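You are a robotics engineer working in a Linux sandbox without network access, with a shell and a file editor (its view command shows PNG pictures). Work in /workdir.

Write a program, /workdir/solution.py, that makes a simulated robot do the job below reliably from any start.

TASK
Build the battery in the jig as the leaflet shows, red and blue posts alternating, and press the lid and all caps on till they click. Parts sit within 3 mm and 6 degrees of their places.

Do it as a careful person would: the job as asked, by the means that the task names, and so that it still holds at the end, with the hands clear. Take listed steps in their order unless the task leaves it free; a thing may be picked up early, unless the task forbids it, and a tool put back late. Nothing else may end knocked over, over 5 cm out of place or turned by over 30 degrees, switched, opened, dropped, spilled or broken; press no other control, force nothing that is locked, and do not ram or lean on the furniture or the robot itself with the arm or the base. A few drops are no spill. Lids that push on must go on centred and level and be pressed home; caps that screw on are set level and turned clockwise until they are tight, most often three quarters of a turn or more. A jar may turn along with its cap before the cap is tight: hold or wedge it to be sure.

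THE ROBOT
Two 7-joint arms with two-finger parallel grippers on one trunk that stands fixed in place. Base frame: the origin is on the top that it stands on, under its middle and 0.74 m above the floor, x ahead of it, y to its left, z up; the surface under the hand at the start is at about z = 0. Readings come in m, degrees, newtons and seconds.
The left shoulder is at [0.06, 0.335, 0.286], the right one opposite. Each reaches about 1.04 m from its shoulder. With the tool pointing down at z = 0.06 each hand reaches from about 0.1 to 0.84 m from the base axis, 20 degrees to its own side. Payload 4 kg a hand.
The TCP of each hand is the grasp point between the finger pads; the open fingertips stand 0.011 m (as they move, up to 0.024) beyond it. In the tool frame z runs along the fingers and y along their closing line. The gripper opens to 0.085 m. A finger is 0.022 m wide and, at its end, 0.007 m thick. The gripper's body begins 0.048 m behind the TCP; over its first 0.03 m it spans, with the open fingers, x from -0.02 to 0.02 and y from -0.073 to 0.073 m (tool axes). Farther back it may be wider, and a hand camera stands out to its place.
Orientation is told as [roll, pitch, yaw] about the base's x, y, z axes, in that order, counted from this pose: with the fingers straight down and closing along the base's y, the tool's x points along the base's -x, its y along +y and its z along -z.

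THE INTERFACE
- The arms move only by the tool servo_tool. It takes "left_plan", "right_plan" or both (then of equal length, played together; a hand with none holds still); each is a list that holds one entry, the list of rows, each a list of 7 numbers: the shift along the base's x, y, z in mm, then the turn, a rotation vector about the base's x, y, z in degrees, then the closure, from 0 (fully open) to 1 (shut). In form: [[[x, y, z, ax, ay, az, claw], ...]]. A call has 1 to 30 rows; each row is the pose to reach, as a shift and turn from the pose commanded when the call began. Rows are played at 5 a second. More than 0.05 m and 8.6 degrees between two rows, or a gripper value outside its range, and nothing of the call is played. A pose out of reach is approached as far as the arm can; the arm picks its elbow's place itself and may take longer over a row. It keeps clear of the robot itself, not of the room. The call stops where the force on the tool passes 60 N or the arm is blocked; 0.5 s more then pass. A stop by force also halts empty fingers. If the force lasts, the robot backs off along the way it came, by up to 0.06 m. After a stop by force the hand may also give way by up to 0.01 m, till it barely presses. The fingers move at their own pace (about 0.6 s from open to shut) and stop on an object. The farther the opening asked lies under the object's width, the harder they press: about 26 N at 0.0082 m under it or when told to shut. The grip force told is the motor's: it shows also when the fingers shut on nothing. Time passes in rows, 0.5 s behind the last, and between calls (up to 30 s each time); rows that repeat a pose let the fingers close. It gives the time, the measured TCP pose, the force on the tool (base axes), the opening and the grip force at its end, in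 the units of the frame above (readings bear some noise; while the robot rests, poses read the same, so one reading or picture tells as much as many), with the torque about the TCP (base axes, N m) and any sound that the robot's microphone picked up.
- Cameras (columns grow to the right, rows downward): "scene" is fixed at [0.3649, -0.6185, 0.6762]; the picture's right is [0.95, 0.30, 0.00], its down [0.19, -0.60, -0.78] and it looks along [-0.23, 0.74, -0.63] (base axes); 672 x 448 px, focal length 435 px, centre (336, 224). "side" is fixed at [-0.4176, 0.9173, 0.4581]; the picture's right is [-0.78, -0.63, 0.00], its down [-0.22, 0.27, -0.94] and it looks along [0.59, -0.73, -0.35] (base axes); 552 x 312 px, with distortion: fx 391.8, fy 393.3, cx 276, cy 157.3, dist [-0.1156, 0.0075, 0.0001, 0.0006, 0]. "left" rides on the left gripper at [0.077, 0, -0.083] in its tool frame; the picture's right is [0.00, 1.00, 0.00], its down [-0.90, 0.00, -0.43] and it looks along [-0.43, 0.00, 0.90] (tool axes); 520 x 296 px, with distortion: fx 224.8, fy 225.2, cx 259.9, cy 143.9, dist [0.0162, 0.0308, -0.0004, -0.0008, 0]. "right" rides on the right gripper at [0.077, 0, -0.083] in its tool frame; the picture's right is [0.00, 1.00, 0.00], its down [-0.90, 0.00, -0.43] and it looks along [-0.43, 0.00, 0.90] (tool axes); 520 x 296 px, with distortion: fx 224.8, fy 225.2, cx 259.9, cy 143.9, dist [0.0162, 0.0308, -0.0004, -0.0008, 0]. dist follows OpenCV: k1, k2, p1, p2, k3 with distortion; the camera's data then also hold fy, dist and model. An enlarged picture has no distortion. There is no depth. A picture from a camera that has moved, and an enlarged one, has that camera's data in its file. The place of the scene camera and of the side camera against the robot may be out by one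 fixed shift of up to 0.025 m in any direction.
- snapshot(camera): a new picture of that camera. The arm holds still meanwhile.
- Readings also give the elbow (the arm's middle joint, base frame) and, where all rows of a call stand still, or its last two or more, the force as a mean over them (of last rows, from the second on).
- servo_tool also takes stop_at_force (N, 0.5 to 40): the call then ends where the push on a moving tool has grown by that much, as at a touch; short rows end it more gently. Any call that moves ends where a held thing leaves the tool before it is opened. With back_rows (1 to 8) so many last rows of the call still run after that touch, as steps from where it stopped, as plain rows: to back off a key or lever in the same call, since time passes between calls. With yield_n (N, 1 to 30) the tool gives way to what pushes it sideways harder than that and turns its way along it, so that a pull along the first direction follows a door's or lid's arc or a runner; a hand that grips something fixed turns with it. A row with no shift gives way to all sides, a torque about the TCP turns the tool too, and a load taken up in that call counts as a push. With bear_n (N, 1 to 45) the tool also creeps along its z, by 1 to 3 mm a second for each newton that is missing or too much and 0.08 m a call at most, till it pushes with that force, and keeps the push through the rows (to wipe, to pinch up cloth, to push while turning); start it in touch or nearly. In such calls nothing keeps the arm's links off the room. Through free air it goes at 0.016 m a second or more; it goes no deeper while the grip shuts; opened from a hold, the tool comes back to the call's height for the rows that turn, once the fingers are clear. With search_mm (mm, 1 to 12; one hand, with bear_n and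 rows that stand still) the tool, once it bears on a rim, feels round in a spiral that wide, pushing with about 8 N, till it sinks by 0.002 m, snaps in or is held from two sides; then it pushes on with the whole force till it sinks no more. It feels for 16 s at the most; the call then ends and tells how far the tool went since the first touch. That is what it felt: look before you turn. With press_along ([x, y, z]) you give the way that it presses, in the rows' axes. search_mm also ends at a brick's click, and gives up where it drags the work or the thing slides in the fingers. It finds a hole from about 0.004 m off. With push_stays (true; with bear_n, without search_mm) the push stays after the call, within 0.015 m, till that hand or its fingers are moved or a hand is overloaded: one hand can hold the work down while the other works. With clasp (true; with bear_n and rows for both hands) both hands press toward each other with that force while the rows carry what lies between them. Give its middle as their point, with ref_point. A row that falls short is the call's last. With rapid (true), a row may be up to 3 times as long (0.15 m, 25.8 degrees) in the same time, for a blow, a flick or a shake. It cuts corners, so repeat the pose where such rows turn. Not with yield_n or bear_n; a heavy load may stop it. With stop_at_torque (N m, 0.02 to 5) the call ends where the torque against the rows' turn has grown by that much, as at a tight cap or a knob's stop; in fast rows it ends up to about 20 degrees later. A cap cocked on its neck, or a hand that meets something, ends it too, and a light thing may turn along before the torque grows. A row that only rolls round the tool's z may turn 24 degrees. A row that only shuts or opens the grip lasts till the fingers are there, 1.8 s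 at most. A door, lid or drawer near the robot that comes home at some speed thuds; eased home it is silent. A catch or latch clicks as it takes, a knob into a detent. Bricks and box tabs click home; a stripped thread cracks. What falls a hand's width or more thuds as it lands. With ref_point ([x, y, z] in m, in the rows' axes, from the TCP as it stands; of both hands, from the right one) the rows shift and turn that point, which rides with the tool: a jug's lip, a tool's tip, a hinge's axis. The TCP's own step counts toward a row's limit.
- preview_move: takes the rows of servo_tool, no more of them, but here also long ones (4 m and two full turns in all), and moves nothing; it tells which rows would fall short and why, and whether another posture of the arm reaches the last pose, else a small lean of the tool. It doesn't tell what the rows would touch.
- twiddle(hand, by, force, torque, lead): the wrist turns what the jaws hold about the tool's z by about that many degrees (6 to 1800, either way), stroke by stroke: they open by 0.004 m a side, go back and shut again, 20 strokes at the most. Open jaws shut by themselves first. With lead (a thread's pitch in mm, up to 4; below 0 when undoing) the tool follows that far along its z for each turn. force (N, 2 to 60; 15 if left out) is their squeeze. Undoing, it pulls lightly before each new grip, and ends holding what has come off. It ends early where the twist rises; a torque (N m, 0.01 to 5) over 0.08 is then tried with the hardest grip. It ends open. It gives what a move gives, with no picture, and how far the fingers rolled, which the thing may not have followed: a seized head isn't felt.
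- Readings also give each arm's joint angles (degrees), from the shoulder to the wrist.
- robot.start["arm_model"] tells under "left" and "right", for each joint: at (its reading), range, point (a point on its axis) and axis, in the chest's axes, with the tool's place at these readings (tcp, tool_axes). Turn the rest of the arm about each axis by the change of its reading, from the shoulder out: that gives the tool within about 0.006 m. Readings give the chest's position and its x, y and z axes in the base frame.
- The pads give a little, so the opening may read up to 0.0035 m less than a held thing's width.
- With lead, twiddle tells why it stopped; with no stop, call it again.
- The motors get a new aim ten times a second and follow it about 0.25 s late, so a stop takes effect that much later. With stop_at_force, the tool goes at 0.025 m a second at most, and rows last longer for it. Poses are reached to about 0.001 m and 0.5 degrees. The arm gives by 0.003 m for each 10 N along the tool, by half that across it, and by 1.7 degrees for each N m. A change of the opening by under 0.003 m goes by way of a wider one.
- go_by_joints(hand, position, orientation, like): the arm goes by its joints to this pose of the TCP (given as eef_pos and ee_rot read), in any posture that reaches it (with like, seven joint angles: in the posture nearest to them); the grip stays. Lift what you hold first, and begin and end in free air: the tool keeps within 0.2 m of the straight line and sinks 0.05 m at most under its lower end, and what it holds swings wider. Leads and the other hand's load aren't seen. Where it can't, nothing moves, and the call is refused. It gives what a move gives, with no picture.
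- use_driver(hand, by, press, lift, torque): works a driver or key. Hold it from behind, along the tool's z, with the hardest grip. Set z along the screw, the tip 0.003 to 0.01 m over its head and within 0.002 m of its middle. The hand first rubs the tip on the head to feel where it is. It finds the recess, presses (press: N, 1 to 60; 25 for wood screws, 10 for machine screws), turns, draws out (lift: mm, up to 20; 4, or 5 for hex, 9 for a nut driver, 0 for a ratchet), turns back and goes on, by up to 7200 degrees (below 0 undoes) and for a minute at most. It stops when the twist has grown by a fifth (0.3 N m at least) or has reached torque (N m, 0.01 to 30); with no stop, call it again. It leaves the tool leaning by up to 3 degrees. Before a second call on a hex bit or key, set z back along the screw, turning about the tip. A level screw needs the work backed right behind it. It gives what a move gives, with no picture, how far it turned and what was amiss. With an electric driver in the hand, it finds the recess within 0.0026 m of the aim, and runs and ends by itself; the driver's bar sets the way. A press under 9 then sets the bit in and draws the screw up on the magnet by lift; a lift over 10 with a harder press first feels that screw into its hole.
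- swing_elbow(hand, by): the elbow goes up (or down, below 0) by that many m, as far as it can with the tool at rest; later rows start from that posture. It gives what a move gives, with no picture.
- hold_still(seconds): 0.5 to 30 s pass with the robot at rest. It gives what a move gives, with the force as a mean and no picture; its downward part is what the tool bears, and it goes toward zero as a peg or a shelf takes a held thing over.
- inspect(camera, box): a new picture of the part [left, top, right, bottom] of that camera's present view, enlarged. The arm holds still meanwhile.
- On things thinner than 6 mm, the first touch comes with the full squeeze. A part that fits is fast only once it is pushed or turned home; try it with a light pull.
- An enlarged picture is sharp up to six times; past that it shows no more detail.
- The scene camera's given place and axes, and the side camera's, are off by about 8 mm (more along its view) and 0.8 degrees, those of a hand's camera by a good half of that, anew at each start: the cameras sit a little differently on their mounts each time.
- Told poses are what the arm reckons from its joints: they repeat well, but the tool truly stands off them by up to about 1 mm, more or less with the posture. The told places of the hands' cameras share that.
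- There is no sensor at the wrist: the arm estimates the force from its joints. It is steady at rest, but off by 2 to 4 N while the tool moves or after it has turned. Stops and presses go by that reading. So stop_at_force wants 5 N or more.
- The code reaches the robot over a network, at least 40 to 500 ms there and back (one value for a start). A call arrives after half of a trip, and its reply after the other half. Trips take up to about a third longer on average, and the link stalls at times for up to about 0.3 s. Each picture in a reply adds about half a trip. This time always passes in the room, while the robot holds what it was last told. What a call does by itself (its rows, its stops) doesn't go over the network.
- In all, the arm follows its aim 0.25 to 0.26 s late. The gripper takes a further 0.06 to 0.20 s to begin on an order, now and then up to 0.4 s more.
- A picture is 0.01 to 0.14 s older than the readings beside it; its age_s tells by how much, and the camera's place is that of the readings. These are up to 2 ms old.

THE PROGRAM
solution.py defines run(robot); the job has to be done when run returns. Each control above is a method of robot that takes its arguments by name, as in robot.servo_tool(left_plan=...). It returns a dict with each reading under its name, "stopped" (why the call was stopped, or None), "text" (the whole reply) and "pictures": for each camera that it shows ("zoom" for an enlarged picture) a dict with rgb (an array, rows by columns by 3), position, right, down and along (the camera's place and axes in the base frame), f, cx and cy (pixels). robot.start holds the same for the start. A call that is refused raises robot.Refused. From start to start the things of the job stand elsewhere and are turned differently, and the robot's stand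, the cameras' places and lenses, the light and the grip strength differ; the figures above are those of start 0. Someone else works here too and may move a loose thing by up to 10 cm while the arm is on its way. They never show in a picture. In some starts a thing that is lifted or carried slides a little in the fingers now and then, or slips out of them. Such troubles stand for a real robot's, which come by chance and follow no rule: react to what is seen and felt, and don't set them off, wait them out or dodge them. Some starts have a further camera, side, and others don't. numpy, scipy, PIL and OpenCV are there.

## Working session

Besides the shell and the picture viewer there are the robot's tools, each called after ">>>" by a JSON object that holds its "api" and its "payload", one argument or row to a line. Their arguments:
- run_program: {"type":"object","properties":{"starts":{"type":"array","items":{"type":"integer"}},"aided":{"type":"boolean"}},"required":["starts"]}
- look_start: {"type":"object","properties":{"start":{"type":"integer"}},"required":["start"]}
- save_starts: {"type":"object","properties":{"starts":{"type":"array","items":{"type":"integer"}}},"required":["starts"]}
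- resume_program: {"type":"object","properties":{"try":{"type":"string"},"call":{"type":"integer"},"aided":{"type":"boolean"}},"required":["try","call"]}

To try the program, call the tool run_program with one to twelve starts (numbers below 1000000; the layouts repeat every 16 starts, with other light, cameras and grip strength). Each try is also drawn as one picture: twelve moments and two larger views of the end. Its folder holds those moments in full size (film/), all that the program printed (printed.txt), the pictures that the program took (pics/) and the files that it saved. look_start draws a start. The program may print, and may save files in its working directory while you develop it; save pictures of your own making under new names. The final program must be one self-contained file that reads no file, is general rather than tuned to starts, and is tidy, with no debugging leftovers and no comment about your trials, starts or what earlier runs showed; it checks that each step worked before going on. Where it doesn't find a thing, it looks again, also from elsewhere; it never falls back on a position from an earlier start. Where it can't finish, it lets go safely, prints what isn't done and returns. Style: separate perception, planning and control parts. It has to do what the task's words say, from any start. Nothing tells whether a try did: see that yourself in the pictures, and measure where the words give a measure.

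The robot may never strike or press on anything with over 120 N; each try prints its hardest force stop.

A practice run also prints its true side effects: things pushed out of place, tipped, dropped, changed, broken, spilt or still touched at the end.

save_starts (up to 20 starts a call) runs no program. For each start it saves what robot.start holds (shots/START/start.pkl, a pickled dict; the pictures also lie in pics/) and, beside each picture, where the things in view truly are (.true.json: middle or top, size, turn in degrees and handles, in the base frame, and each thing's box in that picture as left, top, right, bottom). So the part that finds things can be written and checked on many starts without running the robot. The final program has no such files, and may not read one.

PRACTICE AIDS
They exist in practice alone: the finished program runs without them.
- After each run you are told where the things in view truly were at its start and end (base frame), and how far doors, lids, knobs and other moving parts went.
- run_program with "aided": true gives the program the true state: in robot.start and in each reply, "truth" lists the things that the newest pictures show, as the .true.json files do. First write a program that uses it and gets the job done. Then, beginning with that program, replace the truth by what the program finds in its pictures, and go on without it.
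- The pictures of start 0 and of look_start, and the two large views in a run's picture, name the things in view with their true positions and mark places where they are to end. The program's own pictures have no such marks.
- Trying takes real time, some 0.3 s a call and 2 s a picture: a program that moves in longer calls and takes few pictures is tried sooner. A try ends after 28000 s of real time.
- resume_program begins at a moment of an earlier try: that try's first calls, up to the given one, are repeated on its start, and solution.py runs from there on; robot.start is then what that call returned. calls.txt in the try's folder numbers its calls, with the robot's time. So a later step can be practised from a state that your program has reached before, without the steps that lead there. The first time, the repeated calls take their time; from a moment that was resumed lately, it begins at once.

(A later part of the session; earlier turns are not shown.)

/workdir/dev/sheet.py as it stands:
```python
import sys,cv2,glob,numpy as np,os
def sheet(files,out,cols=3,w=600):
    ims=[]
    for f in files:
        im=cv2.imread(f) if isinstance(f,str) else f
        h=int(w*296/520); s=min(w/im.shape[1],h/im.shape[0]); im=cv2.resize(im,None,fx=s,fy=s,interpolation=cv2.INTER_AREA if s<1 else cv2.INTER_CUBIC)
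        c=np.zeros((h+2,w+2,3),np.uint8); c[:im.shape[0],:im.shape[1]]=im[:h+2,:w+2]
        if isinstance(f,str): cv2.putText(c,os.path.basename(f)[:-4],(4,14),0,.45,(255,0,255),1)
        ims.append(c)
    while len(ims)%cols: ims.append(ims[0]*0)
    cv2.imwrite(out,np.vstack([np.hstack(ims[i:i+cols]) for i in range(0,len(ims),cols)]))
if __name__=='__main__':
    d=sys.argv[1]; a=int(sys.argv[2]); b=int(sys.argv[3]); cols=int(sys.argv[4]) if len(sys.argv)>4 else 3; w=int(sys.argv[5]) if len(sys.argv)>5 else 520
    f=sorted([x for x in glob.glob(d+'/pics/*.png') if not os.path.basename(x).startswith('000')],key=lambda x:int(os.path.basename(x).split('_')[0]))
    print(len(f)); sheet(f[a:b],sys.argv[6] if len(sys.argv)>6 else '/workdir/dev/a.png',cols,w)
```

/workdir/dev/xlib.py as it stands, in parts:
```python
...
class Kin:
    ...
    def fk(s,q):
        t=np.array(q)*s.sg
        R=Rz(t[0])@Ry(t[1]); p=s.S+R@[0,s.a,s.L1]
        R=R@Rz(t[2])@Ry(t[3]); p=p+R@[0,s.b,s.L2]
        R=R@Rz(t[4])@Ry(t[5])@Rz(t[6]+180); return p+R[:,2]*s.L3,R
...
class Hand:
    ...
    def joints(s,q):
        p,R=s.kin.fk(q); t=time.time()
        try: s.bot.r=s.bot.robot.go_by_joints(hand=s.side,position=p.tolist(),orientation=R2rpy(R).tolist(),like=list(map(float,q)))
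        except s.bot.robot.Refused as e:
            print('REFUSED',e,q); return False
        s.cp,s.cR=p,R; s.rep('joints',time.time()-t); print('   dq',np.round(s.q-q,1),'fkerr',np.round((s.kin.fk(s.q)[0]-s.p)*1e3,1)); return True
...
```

View /workdir/dev/a.png

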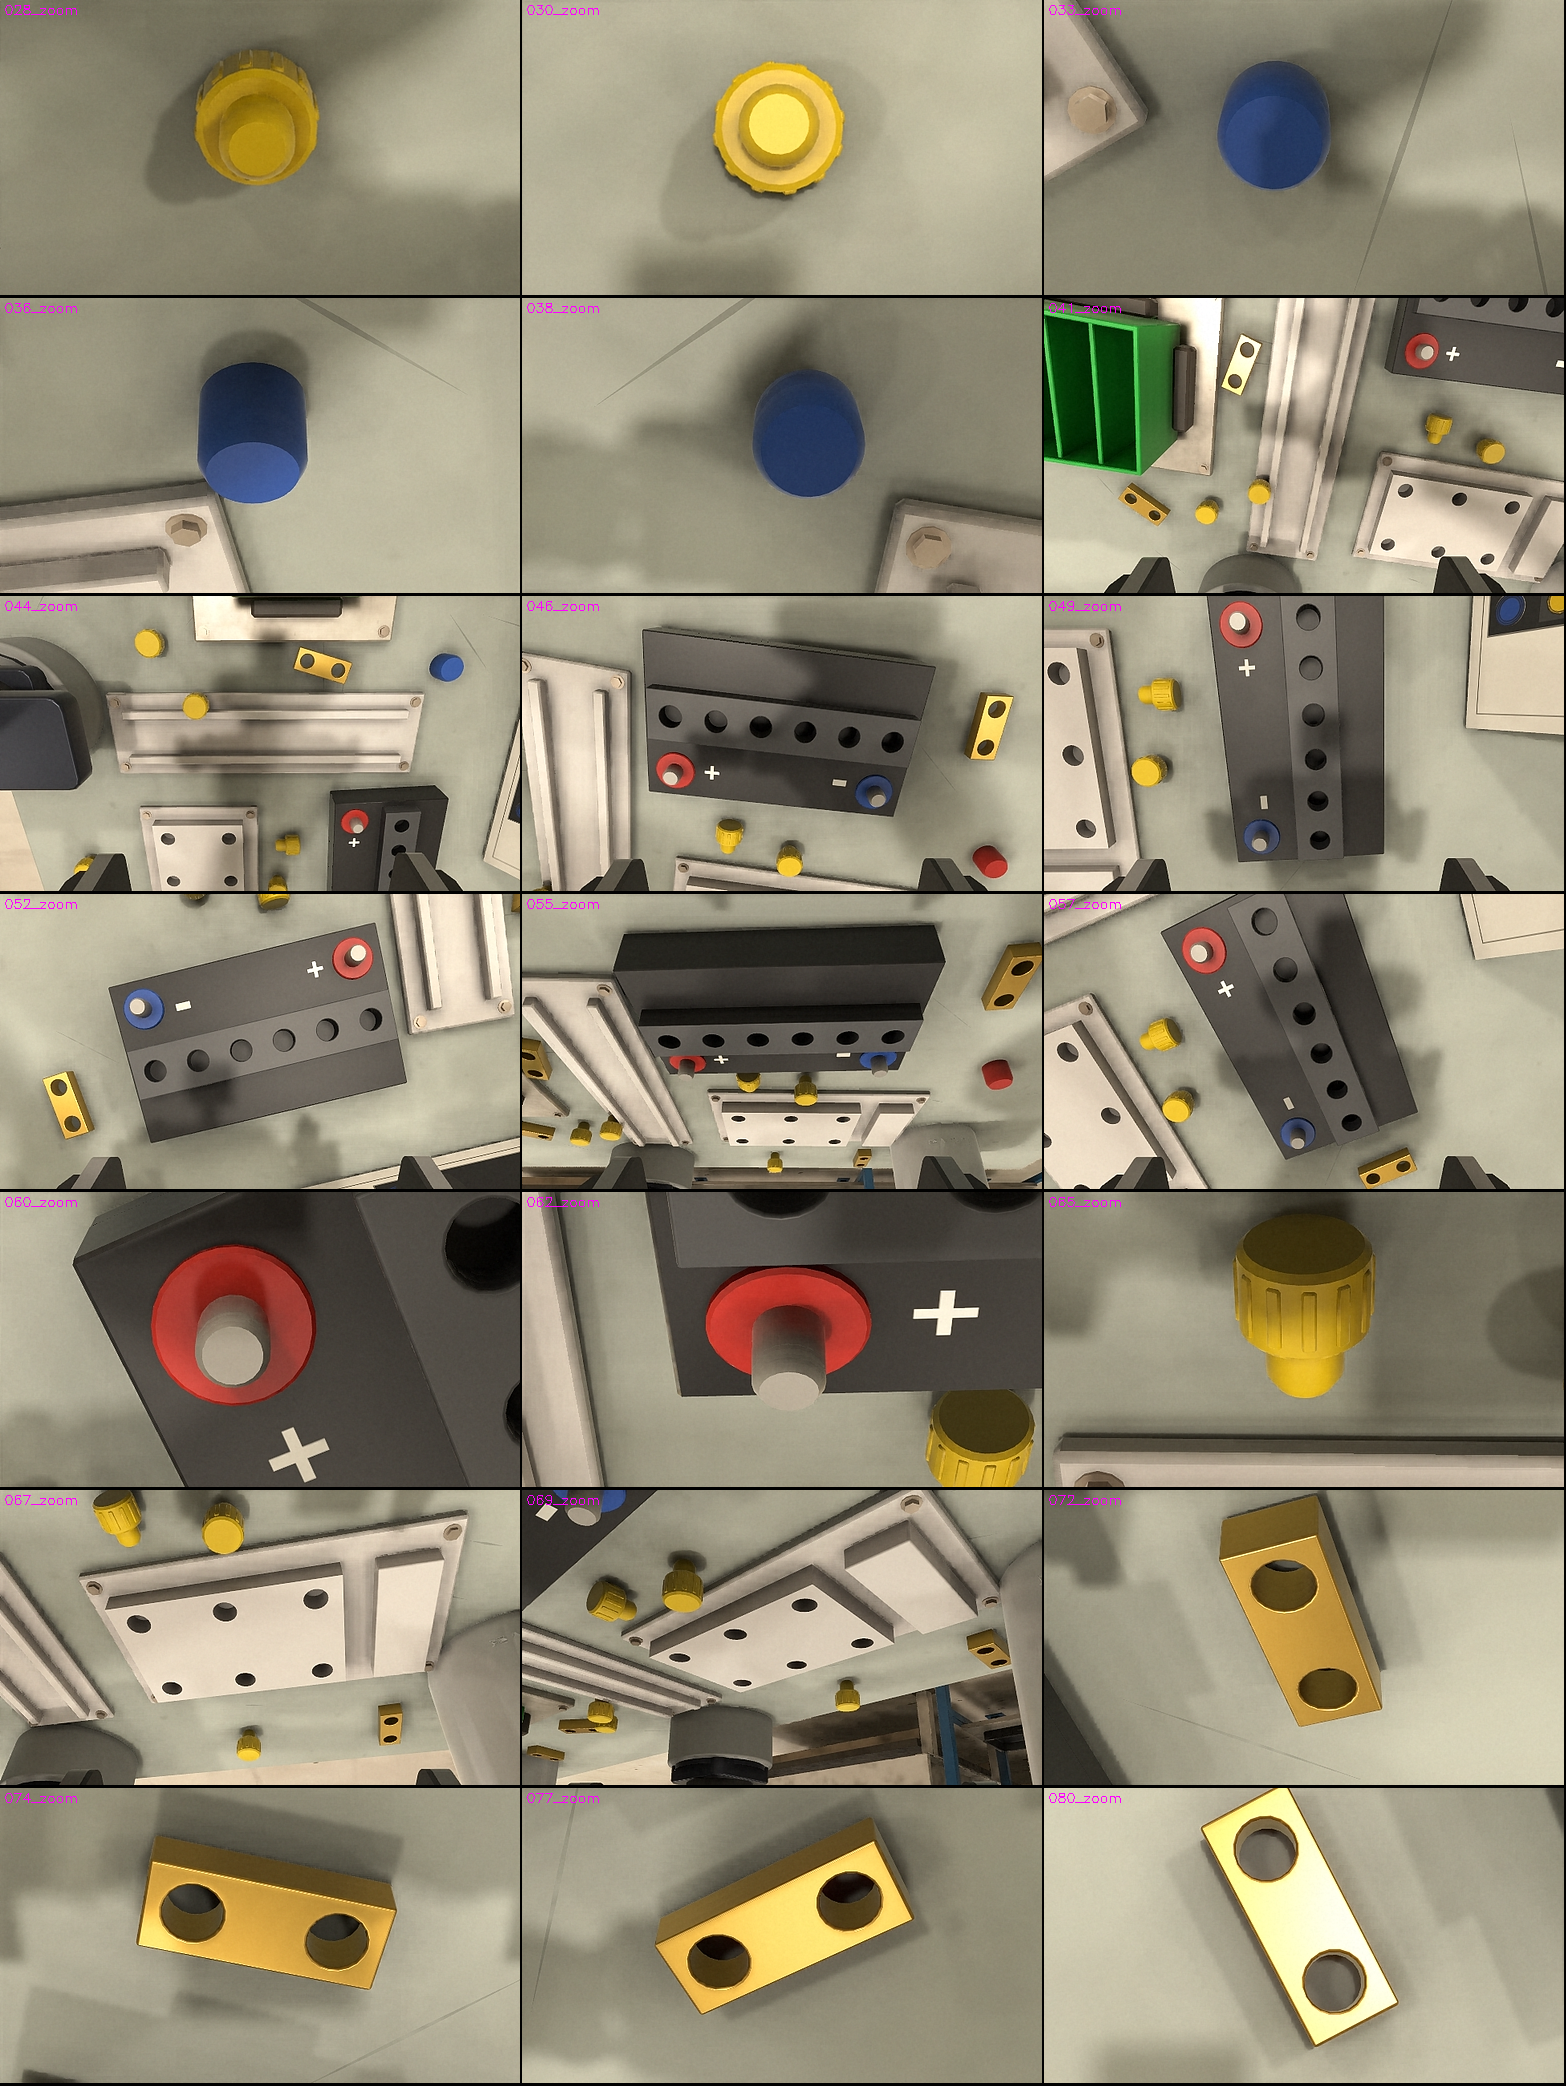

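View /workdir/dev/b.png

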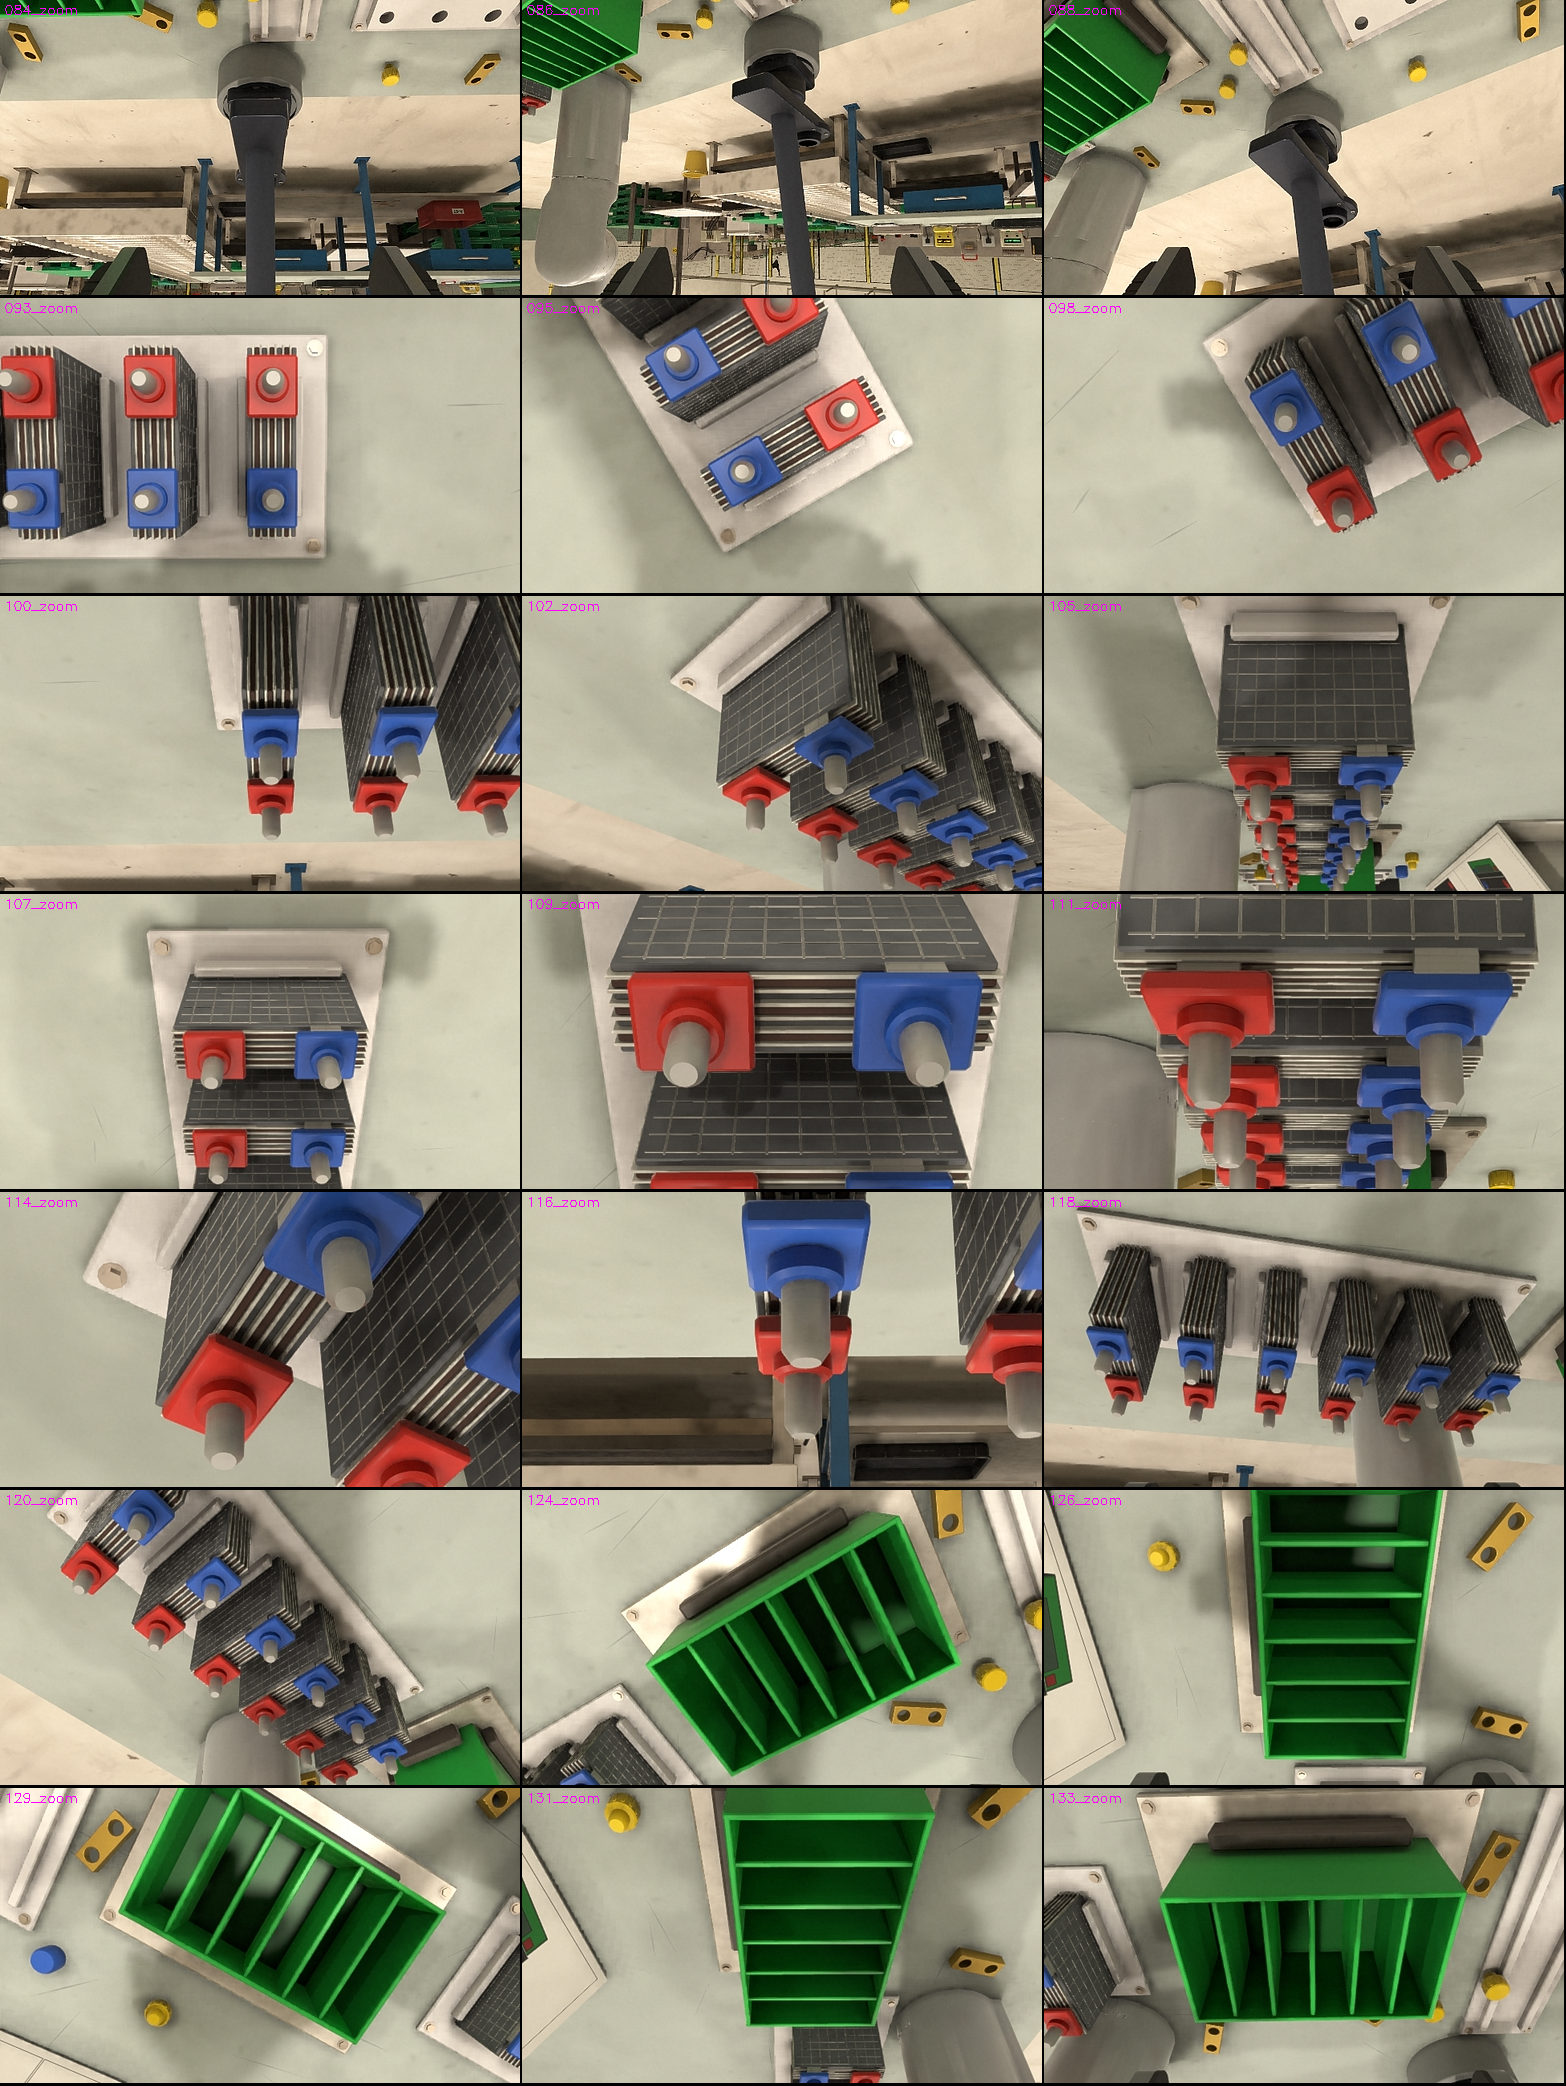

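View /workdir/dev/c.png

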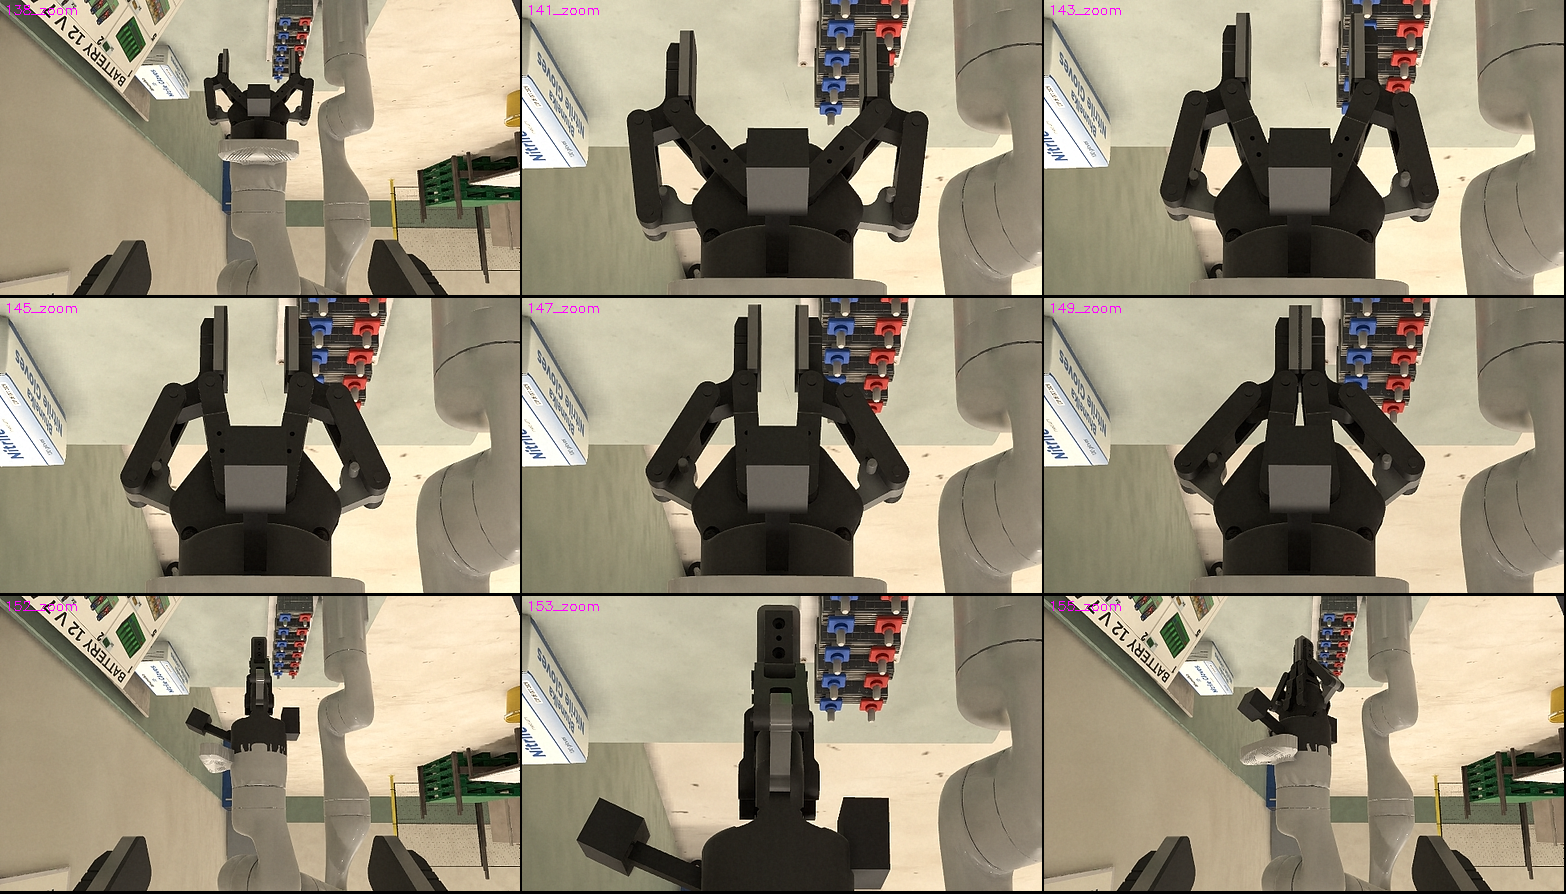

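```bash
cd /workdir
cat > dev/t1.py <<'EOF'
import sys; sys.path.insert(0,'dev')
from xlib import *
P=pickle.load(open('runs/004_start11/pics.pkl','rb'))
a,b=P[-2],P[-1]
print(a['f'],a['cx'],a['cy'],b['f'],b['cx'],b['cy'],a['rgb'].shape,b['rgb'].shape)
ga=a['rgb'].mean(2).astype(np.float32); gb=cv2.GaussianBlur(b['rgb'].mean(2).astype(np.float32),(0,0),1.5)
from scipy.optimize import least_squares
from scipy.ndimage import map_coordinates as mc
v,u=np.mgrid[10:285:2,10:510:2]
def res(x):
    ua=(u+x[0]-b['cx'])/b['f']*a['f']+a['cx']-x[0]; va=(v+x[1]-b['cy'])/b['f']*a['f']+a['cy']-x[1]
    return (mc(ga,[va,ua],order=3)*x[2]+x[3]-gb[v,u]).ravel()
print(least_squares(res,[.3,.3,1,1],diff_step=1e-2).x)
# servo null-space law
K=Kin('right')
def jac(q):
    p,R=K.fk(q);J=np.zeros((6,7))
    for i in range(7):
        d=q.copy();d[i]+=.01;p2,R2=K.fk(d);J[:,i]=np.r_[p2-p,Rot.from_matrix(R2@R.T).as_rotvec()]/np.radians(.01)
    return J
Q=np.array([[53.4,20.1,-0.4,102.9,0,57,36],[33,3.5,5.6,125.2,-0.8,51.3,62.8],[10.4,23.4,13.7,123.7,-9.7,34,100.2],[-28.9,15,24.1,111.6,-7.4,54.9,146.5],[39.3,21.4,-19.3,102.5,8.1,57.4,28.1],[68.8,45.4,-16.7,59.8,12.1,76.5,6.2],[78.6,43.3,-10.2,65.5,22.7,72,-3.1],[47.2,6.1,-8.1,124.6,19.1,42.4,21.6]])
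for q0,q1 in zip(Q,Q[1:]):
    q=q0.copy();p0,R0=K.fk(q0);p1,R1=K.fk(q1);rv=Rot.from_matrix(R1@R0.T).as_rotvec()
    for t in np.linspace(0,1,60):
        p,R=K.fk(q);e=np.r_[p0+(p1-p0)*t-p,Rot.from_matrix(Rot.from_rotvec(rv*t).as_matrix()@R0@R.T).as_rotvec()]
        q+=np.degrees(np.linalg.pinv(jac(q))@e)
    print(np.round(q,1),q1)
EOF
python3 dev/t1.py
```

```text
371.1 259.3 46.8 1329.9 258.9 -271.1 (295, 520, 3) (295, 520, 3)
[0.3586 0.4464 1.0788 2.0429]
[ 34.8   3.5   7.5 125.3  -0.9  51.3  63. ] [ 33.    3.5   5.6 125.2  -0.8  51.3  62.8]
[  8.4  23.3  11.1 123.6  -7.9  33.8  98.3] [ 10.4  23.4  13.7 123.7  -9.7  34.  100.2]
[-28.7  15.   24.4 111.6  -7.5  54.9 146.6] [-28.9  15.   24.1 111.6  -7.4  54.9 146.5]
[ 40.5  21.2 -17.7 102.6   7.4  57.3  28.8] [ 39.3  21.4 -19.3 102.5   8.1  57.4  28.1]
[ 68.4  45.5 -17.6  59.8  12.8  76.6   5.8] [ 68.8  45.4 -16.7  59.8  12.1  76.5   6.2]
[ 78.6  43.3 -10.3  65.5  22.7  72.   -3.1] [ 78.6  43.3 -10.2  65.5  22.7  72.   -3.1]
[ 48.7   6.   -6.5 124.7  18.8  42.3  21.9] [ 47.2   6.1  -8.1 124.6  19.1  42.4  21.6]
```

```bash
cd /workdir; mkdir -p src; cat > src/a_geometry.py <<'EOF'
"""Builds the battery of the leaflet: plate groups, cell links, lid, vent caps and terminal caps.

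The file has six parts: geometry, the models of the things, perception, planning, control and the job.
Lengths are in metres, angles in degrees, and poses are 4 x 4 matrices in the base frame.
"""
import itertools
from dataclasses import dataclass, field

import cv2
import numpy as np
from scipy.spatial import ConvexHull
from scipy.spatial.transform import Rotation

# ======================================================================================================
# Geometry
# ======================================================================================================

MM = 1e-3
UP = np.array([0.0, 0.0, 1.0])
CORNERS = np.array(list(itertools.product((-1.0, 1.0), repeat=3)))


def norm(v):
    return np.linalg.norm(v, axis=-1)


def unit(v):
    v = np.asarray(v, float)
    return v / np.maximum(norm(v), 1e-12)[..., None]


def wrap(degrees):
    return (degrees + 180.0) % 360.0 - 180.0


def frame(position=(0, 0, 0), rotation=None):
    position = np.asarray(position, float)
    rotation = np.eye(3) if rotation is None else np.asarray(rotation, float)
    pose = np.zeros(np.broadcast_shapes(position.shape[:-1], rotation.shape[:-2]) + (4, 4))
    pose[..., :3, :3], pose[..., :3, 3], pose[..., 3, 3] = rotation, position, 1.0
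    return pose


def shift(x=0.0, y=0.0, z=0.0):
    return frame(np.stack(np.broadcast_arrays(x, y, z), -1))


def turn(axis, degrees):
    """The pose, or poses, turned about 'x', 'y' or 'z'."""
    angle = np.radians(np.asarray(degrees, float))
    i, j = {'x': (1, 2), 'y': (2, 0), 'z': (0, 1)}[axis]
    pose = np.tile(np.eye(4), angle.shape + (1, 1))
    pose[..., i, i] = pose[..., j, j] = np.cos(angle)
    pose[..., j, i] = np.sin(angle)
    pose[..., i, j] = -pose[..., j, i]
    return pose


def inverse(pose):
    back = np.swapaxes(pose[..., :3, :3], -1, -2)
    return frame(-(back @ pose[..., :3, 3:])[..., 0], back)


def apply(pose, points):
    return np.asarray(points, float) @ pose[:3, :3].T + pose[:3, 3]


def motion(step):
    """The pose for a shift and a rotation vector in radians."""
    return frame(step[:3], cv2.Rodrigues(np.array(step[3:6], float))[0])


def step_of(pose):
    return np.r_[pose[:3, 3], Rotation.from_matrix(pose[:3, :3]).as_rotvec()]


def moved(pose, by):
    return frame(by) @ pose


def angle_between(a, b):
    return np.degrees(np.arccos(np.clip((unit(a) * unit(b)).sum(-1), -1, 1)))


def turn_between(a, b):
    trace = (a[..., :3, :3] * b[..., :3, :3]).sum((-1, -2))
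    return np.degrees(np.arccos(np.clip((trace - 1) / 2, -1, 1)))


def distance(a, b):
    return norm(a[..., :3, 3] - b[..., :3, 3])


def heading(pose):
    return np.degrees(np.arctan2(pose[1, 0], pose[0, 0]))


def level(position, yaw):
    return moved(turn('z', yaw), position)


def pointing(z, towards_x):
    """Rotations whose z is given and whose x is nearest to the other vector."""
    z = unit(z)
    y = unit(np.cross(z, towards_x))
    return np.stack(np.broadcast_arrays(np.cross(y, z), y, z), -1)


def between(a, b, shares):
    """Poses on the straight way from a to b."""
    shares = np.asarray(shares, float)[:, None]
    whole = Rotation.from_matrix(b[:3, :3] @ a[:3, :3].T).as_rotvec()
    return frame(a[:3, 3] + shares * (b[:3, 3] - a[:3, 3]),
                 Rotation.from_rotvec(shares * whole).as_matrix() @ a[:3, :3])


class Solid:
    """A convex piece of a thing, with sample points along its edges."""

    def __init__(self, vertices, tint=None, spacing=1.5 * MM, creases=True):
        hull = ConvexHull(vertices)
        self.vertices, self.tint = np.asarray(vertices)[hull.vertices], tint
        self.planes = np.unique(hull.equations.round(7), axis=0)
        rows = []
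        for face, neighbours in enumerate(hull.neighbors):
            for k, other in enumerate(neighbours):
                first, second = hull.equations[face, :3], hull.equations[other, :3]
                if other < face or first @ second > 0.99999 or spacing is None:
                    continue
                a, b = hull.points[np.delete(hull.simplices[face], k)]
                count = max(1, round(norm(b - a) / spacing))
                sharp = creases and first @ second < 0.75
                rows += [np.r_[a + (b - a) * (i + 0.5) / count, unit(b - a), first, second, sharp]
                         for i in range(count)]
        self.samples = np.array(rows).reshape(-1, 13)

    def crossing(self, points, eye, grow=0.0):
        """Where the lines from the points (at 0) to the eye (at 1) enter and leave the solid."""
        normals = self.planes[:, :3].T
        room = grow - self.planes[:, 3] - points @ normals
        rate = (eye - points) @ normals
        at = room / np.where(np.abs(rate) < 1e-12, 1e-12, rate)
        return np.where(rate <= -1e-12, at, -np.inf).max(1), np.where(rate > -1e-12, at, np.inf).min(1)


def block(x, y, z, **looks):
    """A box from its extents in mm."""
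    return Solid(np.array(list(itertools.product(x, y, z))) * MM, **looks)


def lathe(profile, x=0.0, y=0.0, sides=32, **looks):
    """A turned piece from its (radius, height) pairs in mm."""
    angles = np.arange(sides) * 2 * np.pi / sides
    swell = 2 / (1 + np.cos(np.pi / sides))
    return Solid(np.array([(x + swell * r * np.cos(a), y + swell * r * np.sin(a), z)
                           for r, z in profile for a in angles]) * MM, **looks)


def rim(x, y, z, radius, facing=1.0, count=24):
    """Edge samples round the mouth of a hole (mm) in a level face."""
    angles = np.arange(count) * 2 * np.pi / count
    c, s, zero = np.cos(angles), np.sin(angles), np.zeros(count)
    normal = np.c_[zero, zero, zero + facing]
    return np.c_[np.c_[x + radius * c, y + radius * s, z + zero] * MM, -s, c, zero, normal, normal, zero + 1]


class Shape:
    """How a thing looks: convex solids and the rims of its holes."""

    def __init__(self, solids, rims=()):
        self.solids = solids
        pieces = [solid.samples for solid in solids] + list(rims)
        self.samples = np.vstack(pieces)
        self.owner = np.repeat(np.arange(len(pieces)), [len(piece) for piece in pieces])
        self.tints = np.array([solid.tint or '' for solid in solids] + [''] * len(rims))
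        self.vertices = np.vstack([solid.vertices for solid in solids])
        self.middle = (self.vertices.min(0) + self.vertices.max(0)) / 2
        self.radius = norm(self.vertices - self.middle).max()

    def edges(self, eye):
        """Edge points seen from the eye, their outward directions, and the colour that ends at each."""
        s = self.samples
        sight = unit(eye - s[:, :3])
        first, second = (s[:, 6:9] * sight).sum(1), (s[:, 9:12] * sight).sum(1)
        outline = first * second < 0
        shown = outline | ((np.minimum(first, second) > 0.12) & (s[:, 12] > 0))
        s, sight, owner, outline = s[shown], sight[shown], self.owner[shown], outline[shown]
        outward = unit(np.cross(s[:, 3:6], sight))
        outward *= np.where((outward * (s[:, 6:9] + s[:, 9:12])).sum(1) < 0, -1, 1)[:, None]
        tints, seen = np.where(outline, self.tints[owner], ''), np.ones(len(s), bool)
        beside = s[:, :3] + 0.1 * MM * outward + 0.5 * MM * sight
        for k, solid in enumerate(self.solids):
            enter, leave = solid.crossing(beside, eye)
            met = (enter < leave) & (owner != k)
            seen &= ~(met & (leave > 0))
            tints[met & (tints == solid.tint)] = ''
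        return s[seen, :3], outward[seen], tints[seen]

    def hides(self, pose, points, eye, grow=0.0):
        """Which of the points this shape hides from the eye."""
        back = inverse(pose)
        points, eye = apply(back, points), apply(back, eye)
        ways = eye - points
        share = np.clip(((self.middle - points) * ways).sum(1) / (ways ** 2).sum(1), 0, 1)
        hidden = np.zeros(len(points), bool)
        if (norm(points + share[:, None] * ways - self.middle) < self.radius + grow).any():
            for solid in self.solids:
                enter, leave = solid.crossing(points, eye, grow)
                hidden |= (enter < leave) & (leave * norm(ways) > 3 * grow + MM) & (enter < 1)
        return hidden
EOF
cat > dev/fit0.py <<'EOF'
# offline measuring tools
import sys; sys.path.insert(0,'/workdir/src'); sys.path.insert(0,'/workdir/dev')
from a_geometry import *
import pickle
from scipy.spatial import cKDTree
from scipy.optimize import least_squares
from sheet import sheet
np.set_printoptions(precision=4,suppress=True,linewidth=170)
HUES={'yellow':(46,19),'red':(2,16),'blue':(220,24),'green':(122,32)}
class V:
    def __init__(s,p):
        s.p=p; s.cam=p.get('cam'); s.rgb=p['rgb']; s.f=p['f']; s.c=np.array([p['cx'],p['cy']])-.5
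        u,_,vt=np.linalg.svd(np.c_[p['right'],p['down'],p['along']]); s.told=frame(p['position'],u@vt); s.pose=s.told
        s.img=cv2.GaussianBlur(s.rgb.astype(np.float32),(0,0),.7)
        h,sa,v=cv2.split(cv2.cvtColor(s.img,cv2.COLOR_RGB2HSV))
        s.tint={k:(sa*v/(v+10)*np.clip((w+5-abs(wrap(h-c)))/5,0,1)).astype(np.float32) for k,(c,w) in HUES.items()}
    def proj(s,X,pose=None):
        c=apply(inverse(s.pose if pose is None else pose),X); return c[...,:2]/c[...,2:]*s.f+s.c
    def ray(s,uv): return unit(np.r_[(np.array(uv)-s.c)/s.f,1]@s.pose[:3,:3].T)
    def onz(s,uv,z): d=s.ray(uv); o=s.pose[:3,3]; return o+d*(z-o[2])/d[2]
def tri(obs):
    A=np.zeros((3,3));b=np.zeros(3)
    for v,uv in obs:
        d=v.ray(uv);M=np.eye(3)-np.outer(d,d);A+=M;b+=M@v.pose[:3,3]
    X=np.linalg.solve(A,b); return X,[round(float(norm(v.proj(X)-uv)),1) for v,uv in obs]
def contour(shape,T,v,cam=None):
    cam=v.pose if cam is None else cam
    X,O,t=shape.edges(apply(inverse(T),cam[:3,3]))
    a=v.proj(apply(T,X),cam); tang=np.cross(O,unit(apply(inverse(T),cam[:3,3])-X))
    d=unit(v.proj(apply(T,X+1e-4*tang),cam)-a); n=np.c_[d[:,1],-d[:,0]]
    n*=np.sign(((v.proj(apply(T,X+1e-4*O),cam)-a)*n).sum(1))[:,None]
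    return a,n,t
def match(v,a,n,t,r):
    s=np.arange(-r-1,r+1.01,.5); g=(a[:,None]+s[None,:,None]*n[:,None]).astype(np.float32)
    H,W=v.img.shape[:2]; ok=(g[...,0].min(1)>1)&(g[...,0].max(1)<W-2)&(g[...,1].min(1)>1)&(g[...,1].max(1)<H-2)
    tg=np.c_[-n[:,1],n[:,0]].astype(np.float32)[:,None]
    pr=sum(cv2.remap(v.img,g+k*tg,None,cv2.INTER_CUBIC) for k in(-1,0,1))/3
    G=norm(pr[:,2:]-pr[:,:-2]); ss=s[1:-1]; sc=G/(G+15)
    for k in set(t)-{''}:
        m=t==k; gi=g[m][:,1:-1]; nn=n[m][:,None].astype(np.float32)
        d=cv2.remap(v.tint[k],gi-2.5*nn,None,cv2.INTER_LINEAR)-cv2.remap(v.tint[k],gi+2.5*nn,None,cv2.INTER_LINEAR)
        sc[m]*=np.clip(d/.35,0.0,1)
    pk=np.zeros_like(G,bool); pk[:,1:-1]=(G[:,1:-1]>=G[:,2:])&(G[:,1:-1]>G[:,:-2])
    sc=sc*pk; i=np.clip((sc*np.exp(-.5*(ss/(r*.7))**2)).argmax(1),1,len(ss)-2); j=np.arange(len(a))
    off=ss[i]+.25*(G[j,i-1]-G[j,i+1])/np.minimum(G[j,i-1]+G[j,i+1]-2*G[j,i],-1e-6)
    ok&=sc[j,i]>.25
    return (a+off[:,None]*n)[ok],n[ok],np.nonzero(ok)[0]
def overlay(v,items,scale=2):
    im=cv2.resize(v.rgb[...,::-1],None,fx=scale,fy=scale,interpolation=cv2.INTER_CUBIC)
    for sh,T in items:
        a,n,t=contour(sh,T,v)
        for p,k in zip(a,t):
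            if abs(p).max()<3000: cv2.circle(im,tuple(np.round(((p+.5)*scale-.5)*8).astype(int)),6,(255,0,255) if k else (255,255,0),-1,cv2.LINE_AA,3)
    return im
def measure(make,dims,T,views,free=(0,1,2,5),calib=False,ranges=(12,8,5,3,2,2),fixed=(),vs=.4,verbose=True):
    """fit pose, dims (dict, mm), per-view shifts and optionally the hand-eye corrections"""
    dims=dict(dims); cams=sorted({v.cam for v in views}) if calib else []
    base=[v.told if calib else v.pose for v in views]; he={c:step_of(inverse([v for v in views if v.cam==c][0].told)@[v for v in views if v.cam==c][0].pose) for c in cams}; off=np.zeros((len(views),3)); d0=dict(dims)
    for it,r in enumerate(ranges):
        names=[k for k in dims if k not in fixed]
        sh=make(**dims); shs=[make(**{**dims,k:dims[k]+.02}) for k in names]
        N=len(free)+len(names)+6*len(cams)+3*len(views); Js=[];rs=[]
        for vi,v in enumerate(views):
            campose=lambda h=None,o=off[vi]: moved(base[vi]@(motion(he[v.cam] if h is None else h) if calib else np.eye(4)),o)
            cam=campose(); a,n,t=contour(sh,T,v,cam); m,n,idx=match(v,a,n,t,r)
            if len(idx)<3: continue
            X=sh.edges(apply(inverse(T),cam[:3,3]))[0][idx]; a=a[idx]; J=np.zeros((len(a),N)); dot=lambda b:((b-a)*n).sum(1)
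            for c,k in enumerate(free):
                e=np.zeros(6);e[k]=1e-5; J[:,c]=dot(v.proj(apply(T@motion(e),X),cam))*100
            for c,s2 in enumerate(shs):
                X2=s2.samples[:,:3]; dd,ii=cKDTree(X2).query(X); J[:,len(free)+c]=np.clip(dot(v.proj(apply(T,X2[ii]),cam))/.02,-40,40)
            o=len(free)+len(names); W=apply(T,X)
            if calib:
                for k in range(6):
                    e=np.zeros(6);e[k]=1e-5; J[:,o+6*cams.index(v.cam)+k]=dot(v.proj(W,campose(he[v.cam]+e)))*100
            o+=6*len(cams)
            for k in range(3):
                e=np.zeros(3);e[k]=1e-5; J[:,o+3*vi+k]=dot(v.proj(W,campose(None,off[vi]+e)))*100
            Js.append(J);rs.append(dot(m))
        J=np.vstack(Js);res=np.concatenate(rs); x=np.zeros(N)
        pw=np.r_[np.full(len(free),1e-4),np.full(len(names),1/3.**2 if it else 100),np.tile([1/25]*3+[1/64]*3,len(cams)),np.full(3*len(views),1/vs**2)]*max(r,2)**2
        x0=np.r_[np.zeros(len(free)),[dims[k]-d0[k] for k in names],np.concatenate([he[c] for c in cams]+[[]])*1e3,off.ravel()*1e3]
        for sg in np.geomspace(r,max(r/5,.5),8):
            w=1/(1+((res-J@x)/sg)**2)**2
            x=np.linalg.solve(J.T@(J*w[:,None])+np.diag(pw),J.T@(w*res)-pw*x0)
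        e=np.zeros(6);e[list(free)]=x[:len(free)]*1e-3;T=T@motion(e);o=len(free)
        for c,k in enumerate(names): dims[k]+=x[o+c]
        o+=len(names)
        for c in cams: he[c]=he[c]+x[o:o+6]*1e-3;o+=6
        off+=x[o:].reshape(-1,3)*1e-3
    for vi,v in enumerate(views): v.pose=moved(base[vi]@(motion(he[v.cam]) if calib else np.eye(4)),off[vi])
    if verbose:
        print('n',len(res),'med',np.median(abs(res-J@x)).round(2),'pos',T[:3,3]*1e3,'yaw',heading(T).round(2),'z',T[:3,2],'off rms',(off.std(0)*1e3).round(2))
        print({k:round(float(x),2) for k,x in dims.items()},{c:(h*1e3).round(2).tolist() for c,h in he.items()})
    return T,dims,he,off
def load(run,he=None):
    vs=[V(p) for p in pickle.load(open(f'/workdir/runs/{run}/pics.pkl','rb'))]
    if he:
        for v in vs:
            if v.cam in he: v.pose=v.told@motion(he[v.cam])
    return vs
EOF
cat > dev/m1.py <<'EOF'
from fit0 import *
vs=load('004_start11')[:9]
print(tri([(vs[0],(95,78)),(vs[1],(107,74)),(vs[4],(382,215))]),tri([(vs[0],(352,214)),(vs[1],(361,220)),(vs[4],(133,78))]))
def case(L,W,H): return Shape([block((-W/2,W/2),(-L/2,L/2),(-H,0),tint='green',spacing=.002)])
T,d,he,off=measure(case,dict(L=151,W=88,H=68),level([.2,.2,.076],0),vs,calib=True,ranges=(25,18,12,8,5,3,2,2))
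print(off*1e3); pickle.dump(he,open('dev/he004.pkl','wb'))
ims=[overlay(v,[(case(**d),T)]) for v in (vs[0],vs[8])]
vs=[v for v in load('006_start2') if v.p['tag']=='case']
T,d,he,off=measure(case,dict(L=151,W=88,H=68),level([.2,.15,.076],0),vs,calib=True,ranges=(25,18,12,8,5,3,2,2))
print(off*1e3); pickle.dump(he,open('dev/he006.pkl','wb'))
ims+=[overlay(v,[(case(**d),T)]) for v in (vs[1],vs[-1])]
sheet(ims,'dev/a.png',2,780)
EOF
python3 dev/m1.py
```

```text
(array([0.1594, 0.1257, 0.086 ]), [5.7, 6.1, 9.3]) (array([0.2428, 0.2707, 0.0881]), [4.7, 5.7, 11.5])
n 2584 med 0.14 pos [200.9101 199.7504  83.8   ] yaw 0.31 z [0. 0. 1.] off rms [0.2  0.12 0.08]
{'L': 150.34, 'W': 86.82, 'H': 60.59} {'right': [5.04, -1.04, -3.63, -1.25, 0.71, 0.04]}
[[-0.0354 -0.1064 -0.1485]
 [-0.0498  0.1343  0.0217]
 [-0.2163 -0.0182  0.0643]
 [ 0.0385  0.0053  0.0138]
 [ 0.0808 -0.2659  0.0965]
 [ 0.0565  0.0271  0.0693]
 [-0.3762  0.0585 -0.0823]
 [ 0.3535  0.0135  0.0509]
 [ 0.1484  0.1519 -0.0854]]
n 3573 med 0.18 pos [199.3429 150.0449  83.8372] yaw -0.07 z [0. 0. 1.] off rms [0.18 0.27 0.12]
{'L': 150.73, 'W': 86.99, 'H': 64.23} {'left': [-4.14, -2.79, 7.03, -5.18, -1.05, 1.57], 'right': [-0.11, 1.3, -2.18, -10.72, 0.45, 1.85]}
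[[ 0.2721  0.2894  0.0035]
 [ 0.142   0.1791 -0.0068]
 [ 0.0158  0.1355 -0.0519]
 [-0.1286  0.3337  0.0598]
 [ 0.1557  0.2097  0.1173]
 [-0.2321  0.1163  0.0096]
 [ 0.2326  0.0906 -0.0709]
 [ 0.0869  0.0173 -0.0637]
 [-0.2995 -0.0839  0.194 ]
 [-0.0572 -0.1533 -0.2585]
 [ 0.1336 -0.7    -0.0832]
 [-0.0608 -0.1343 -0.0307]
 [-0.2603 -0.3001  0.1815]]
```

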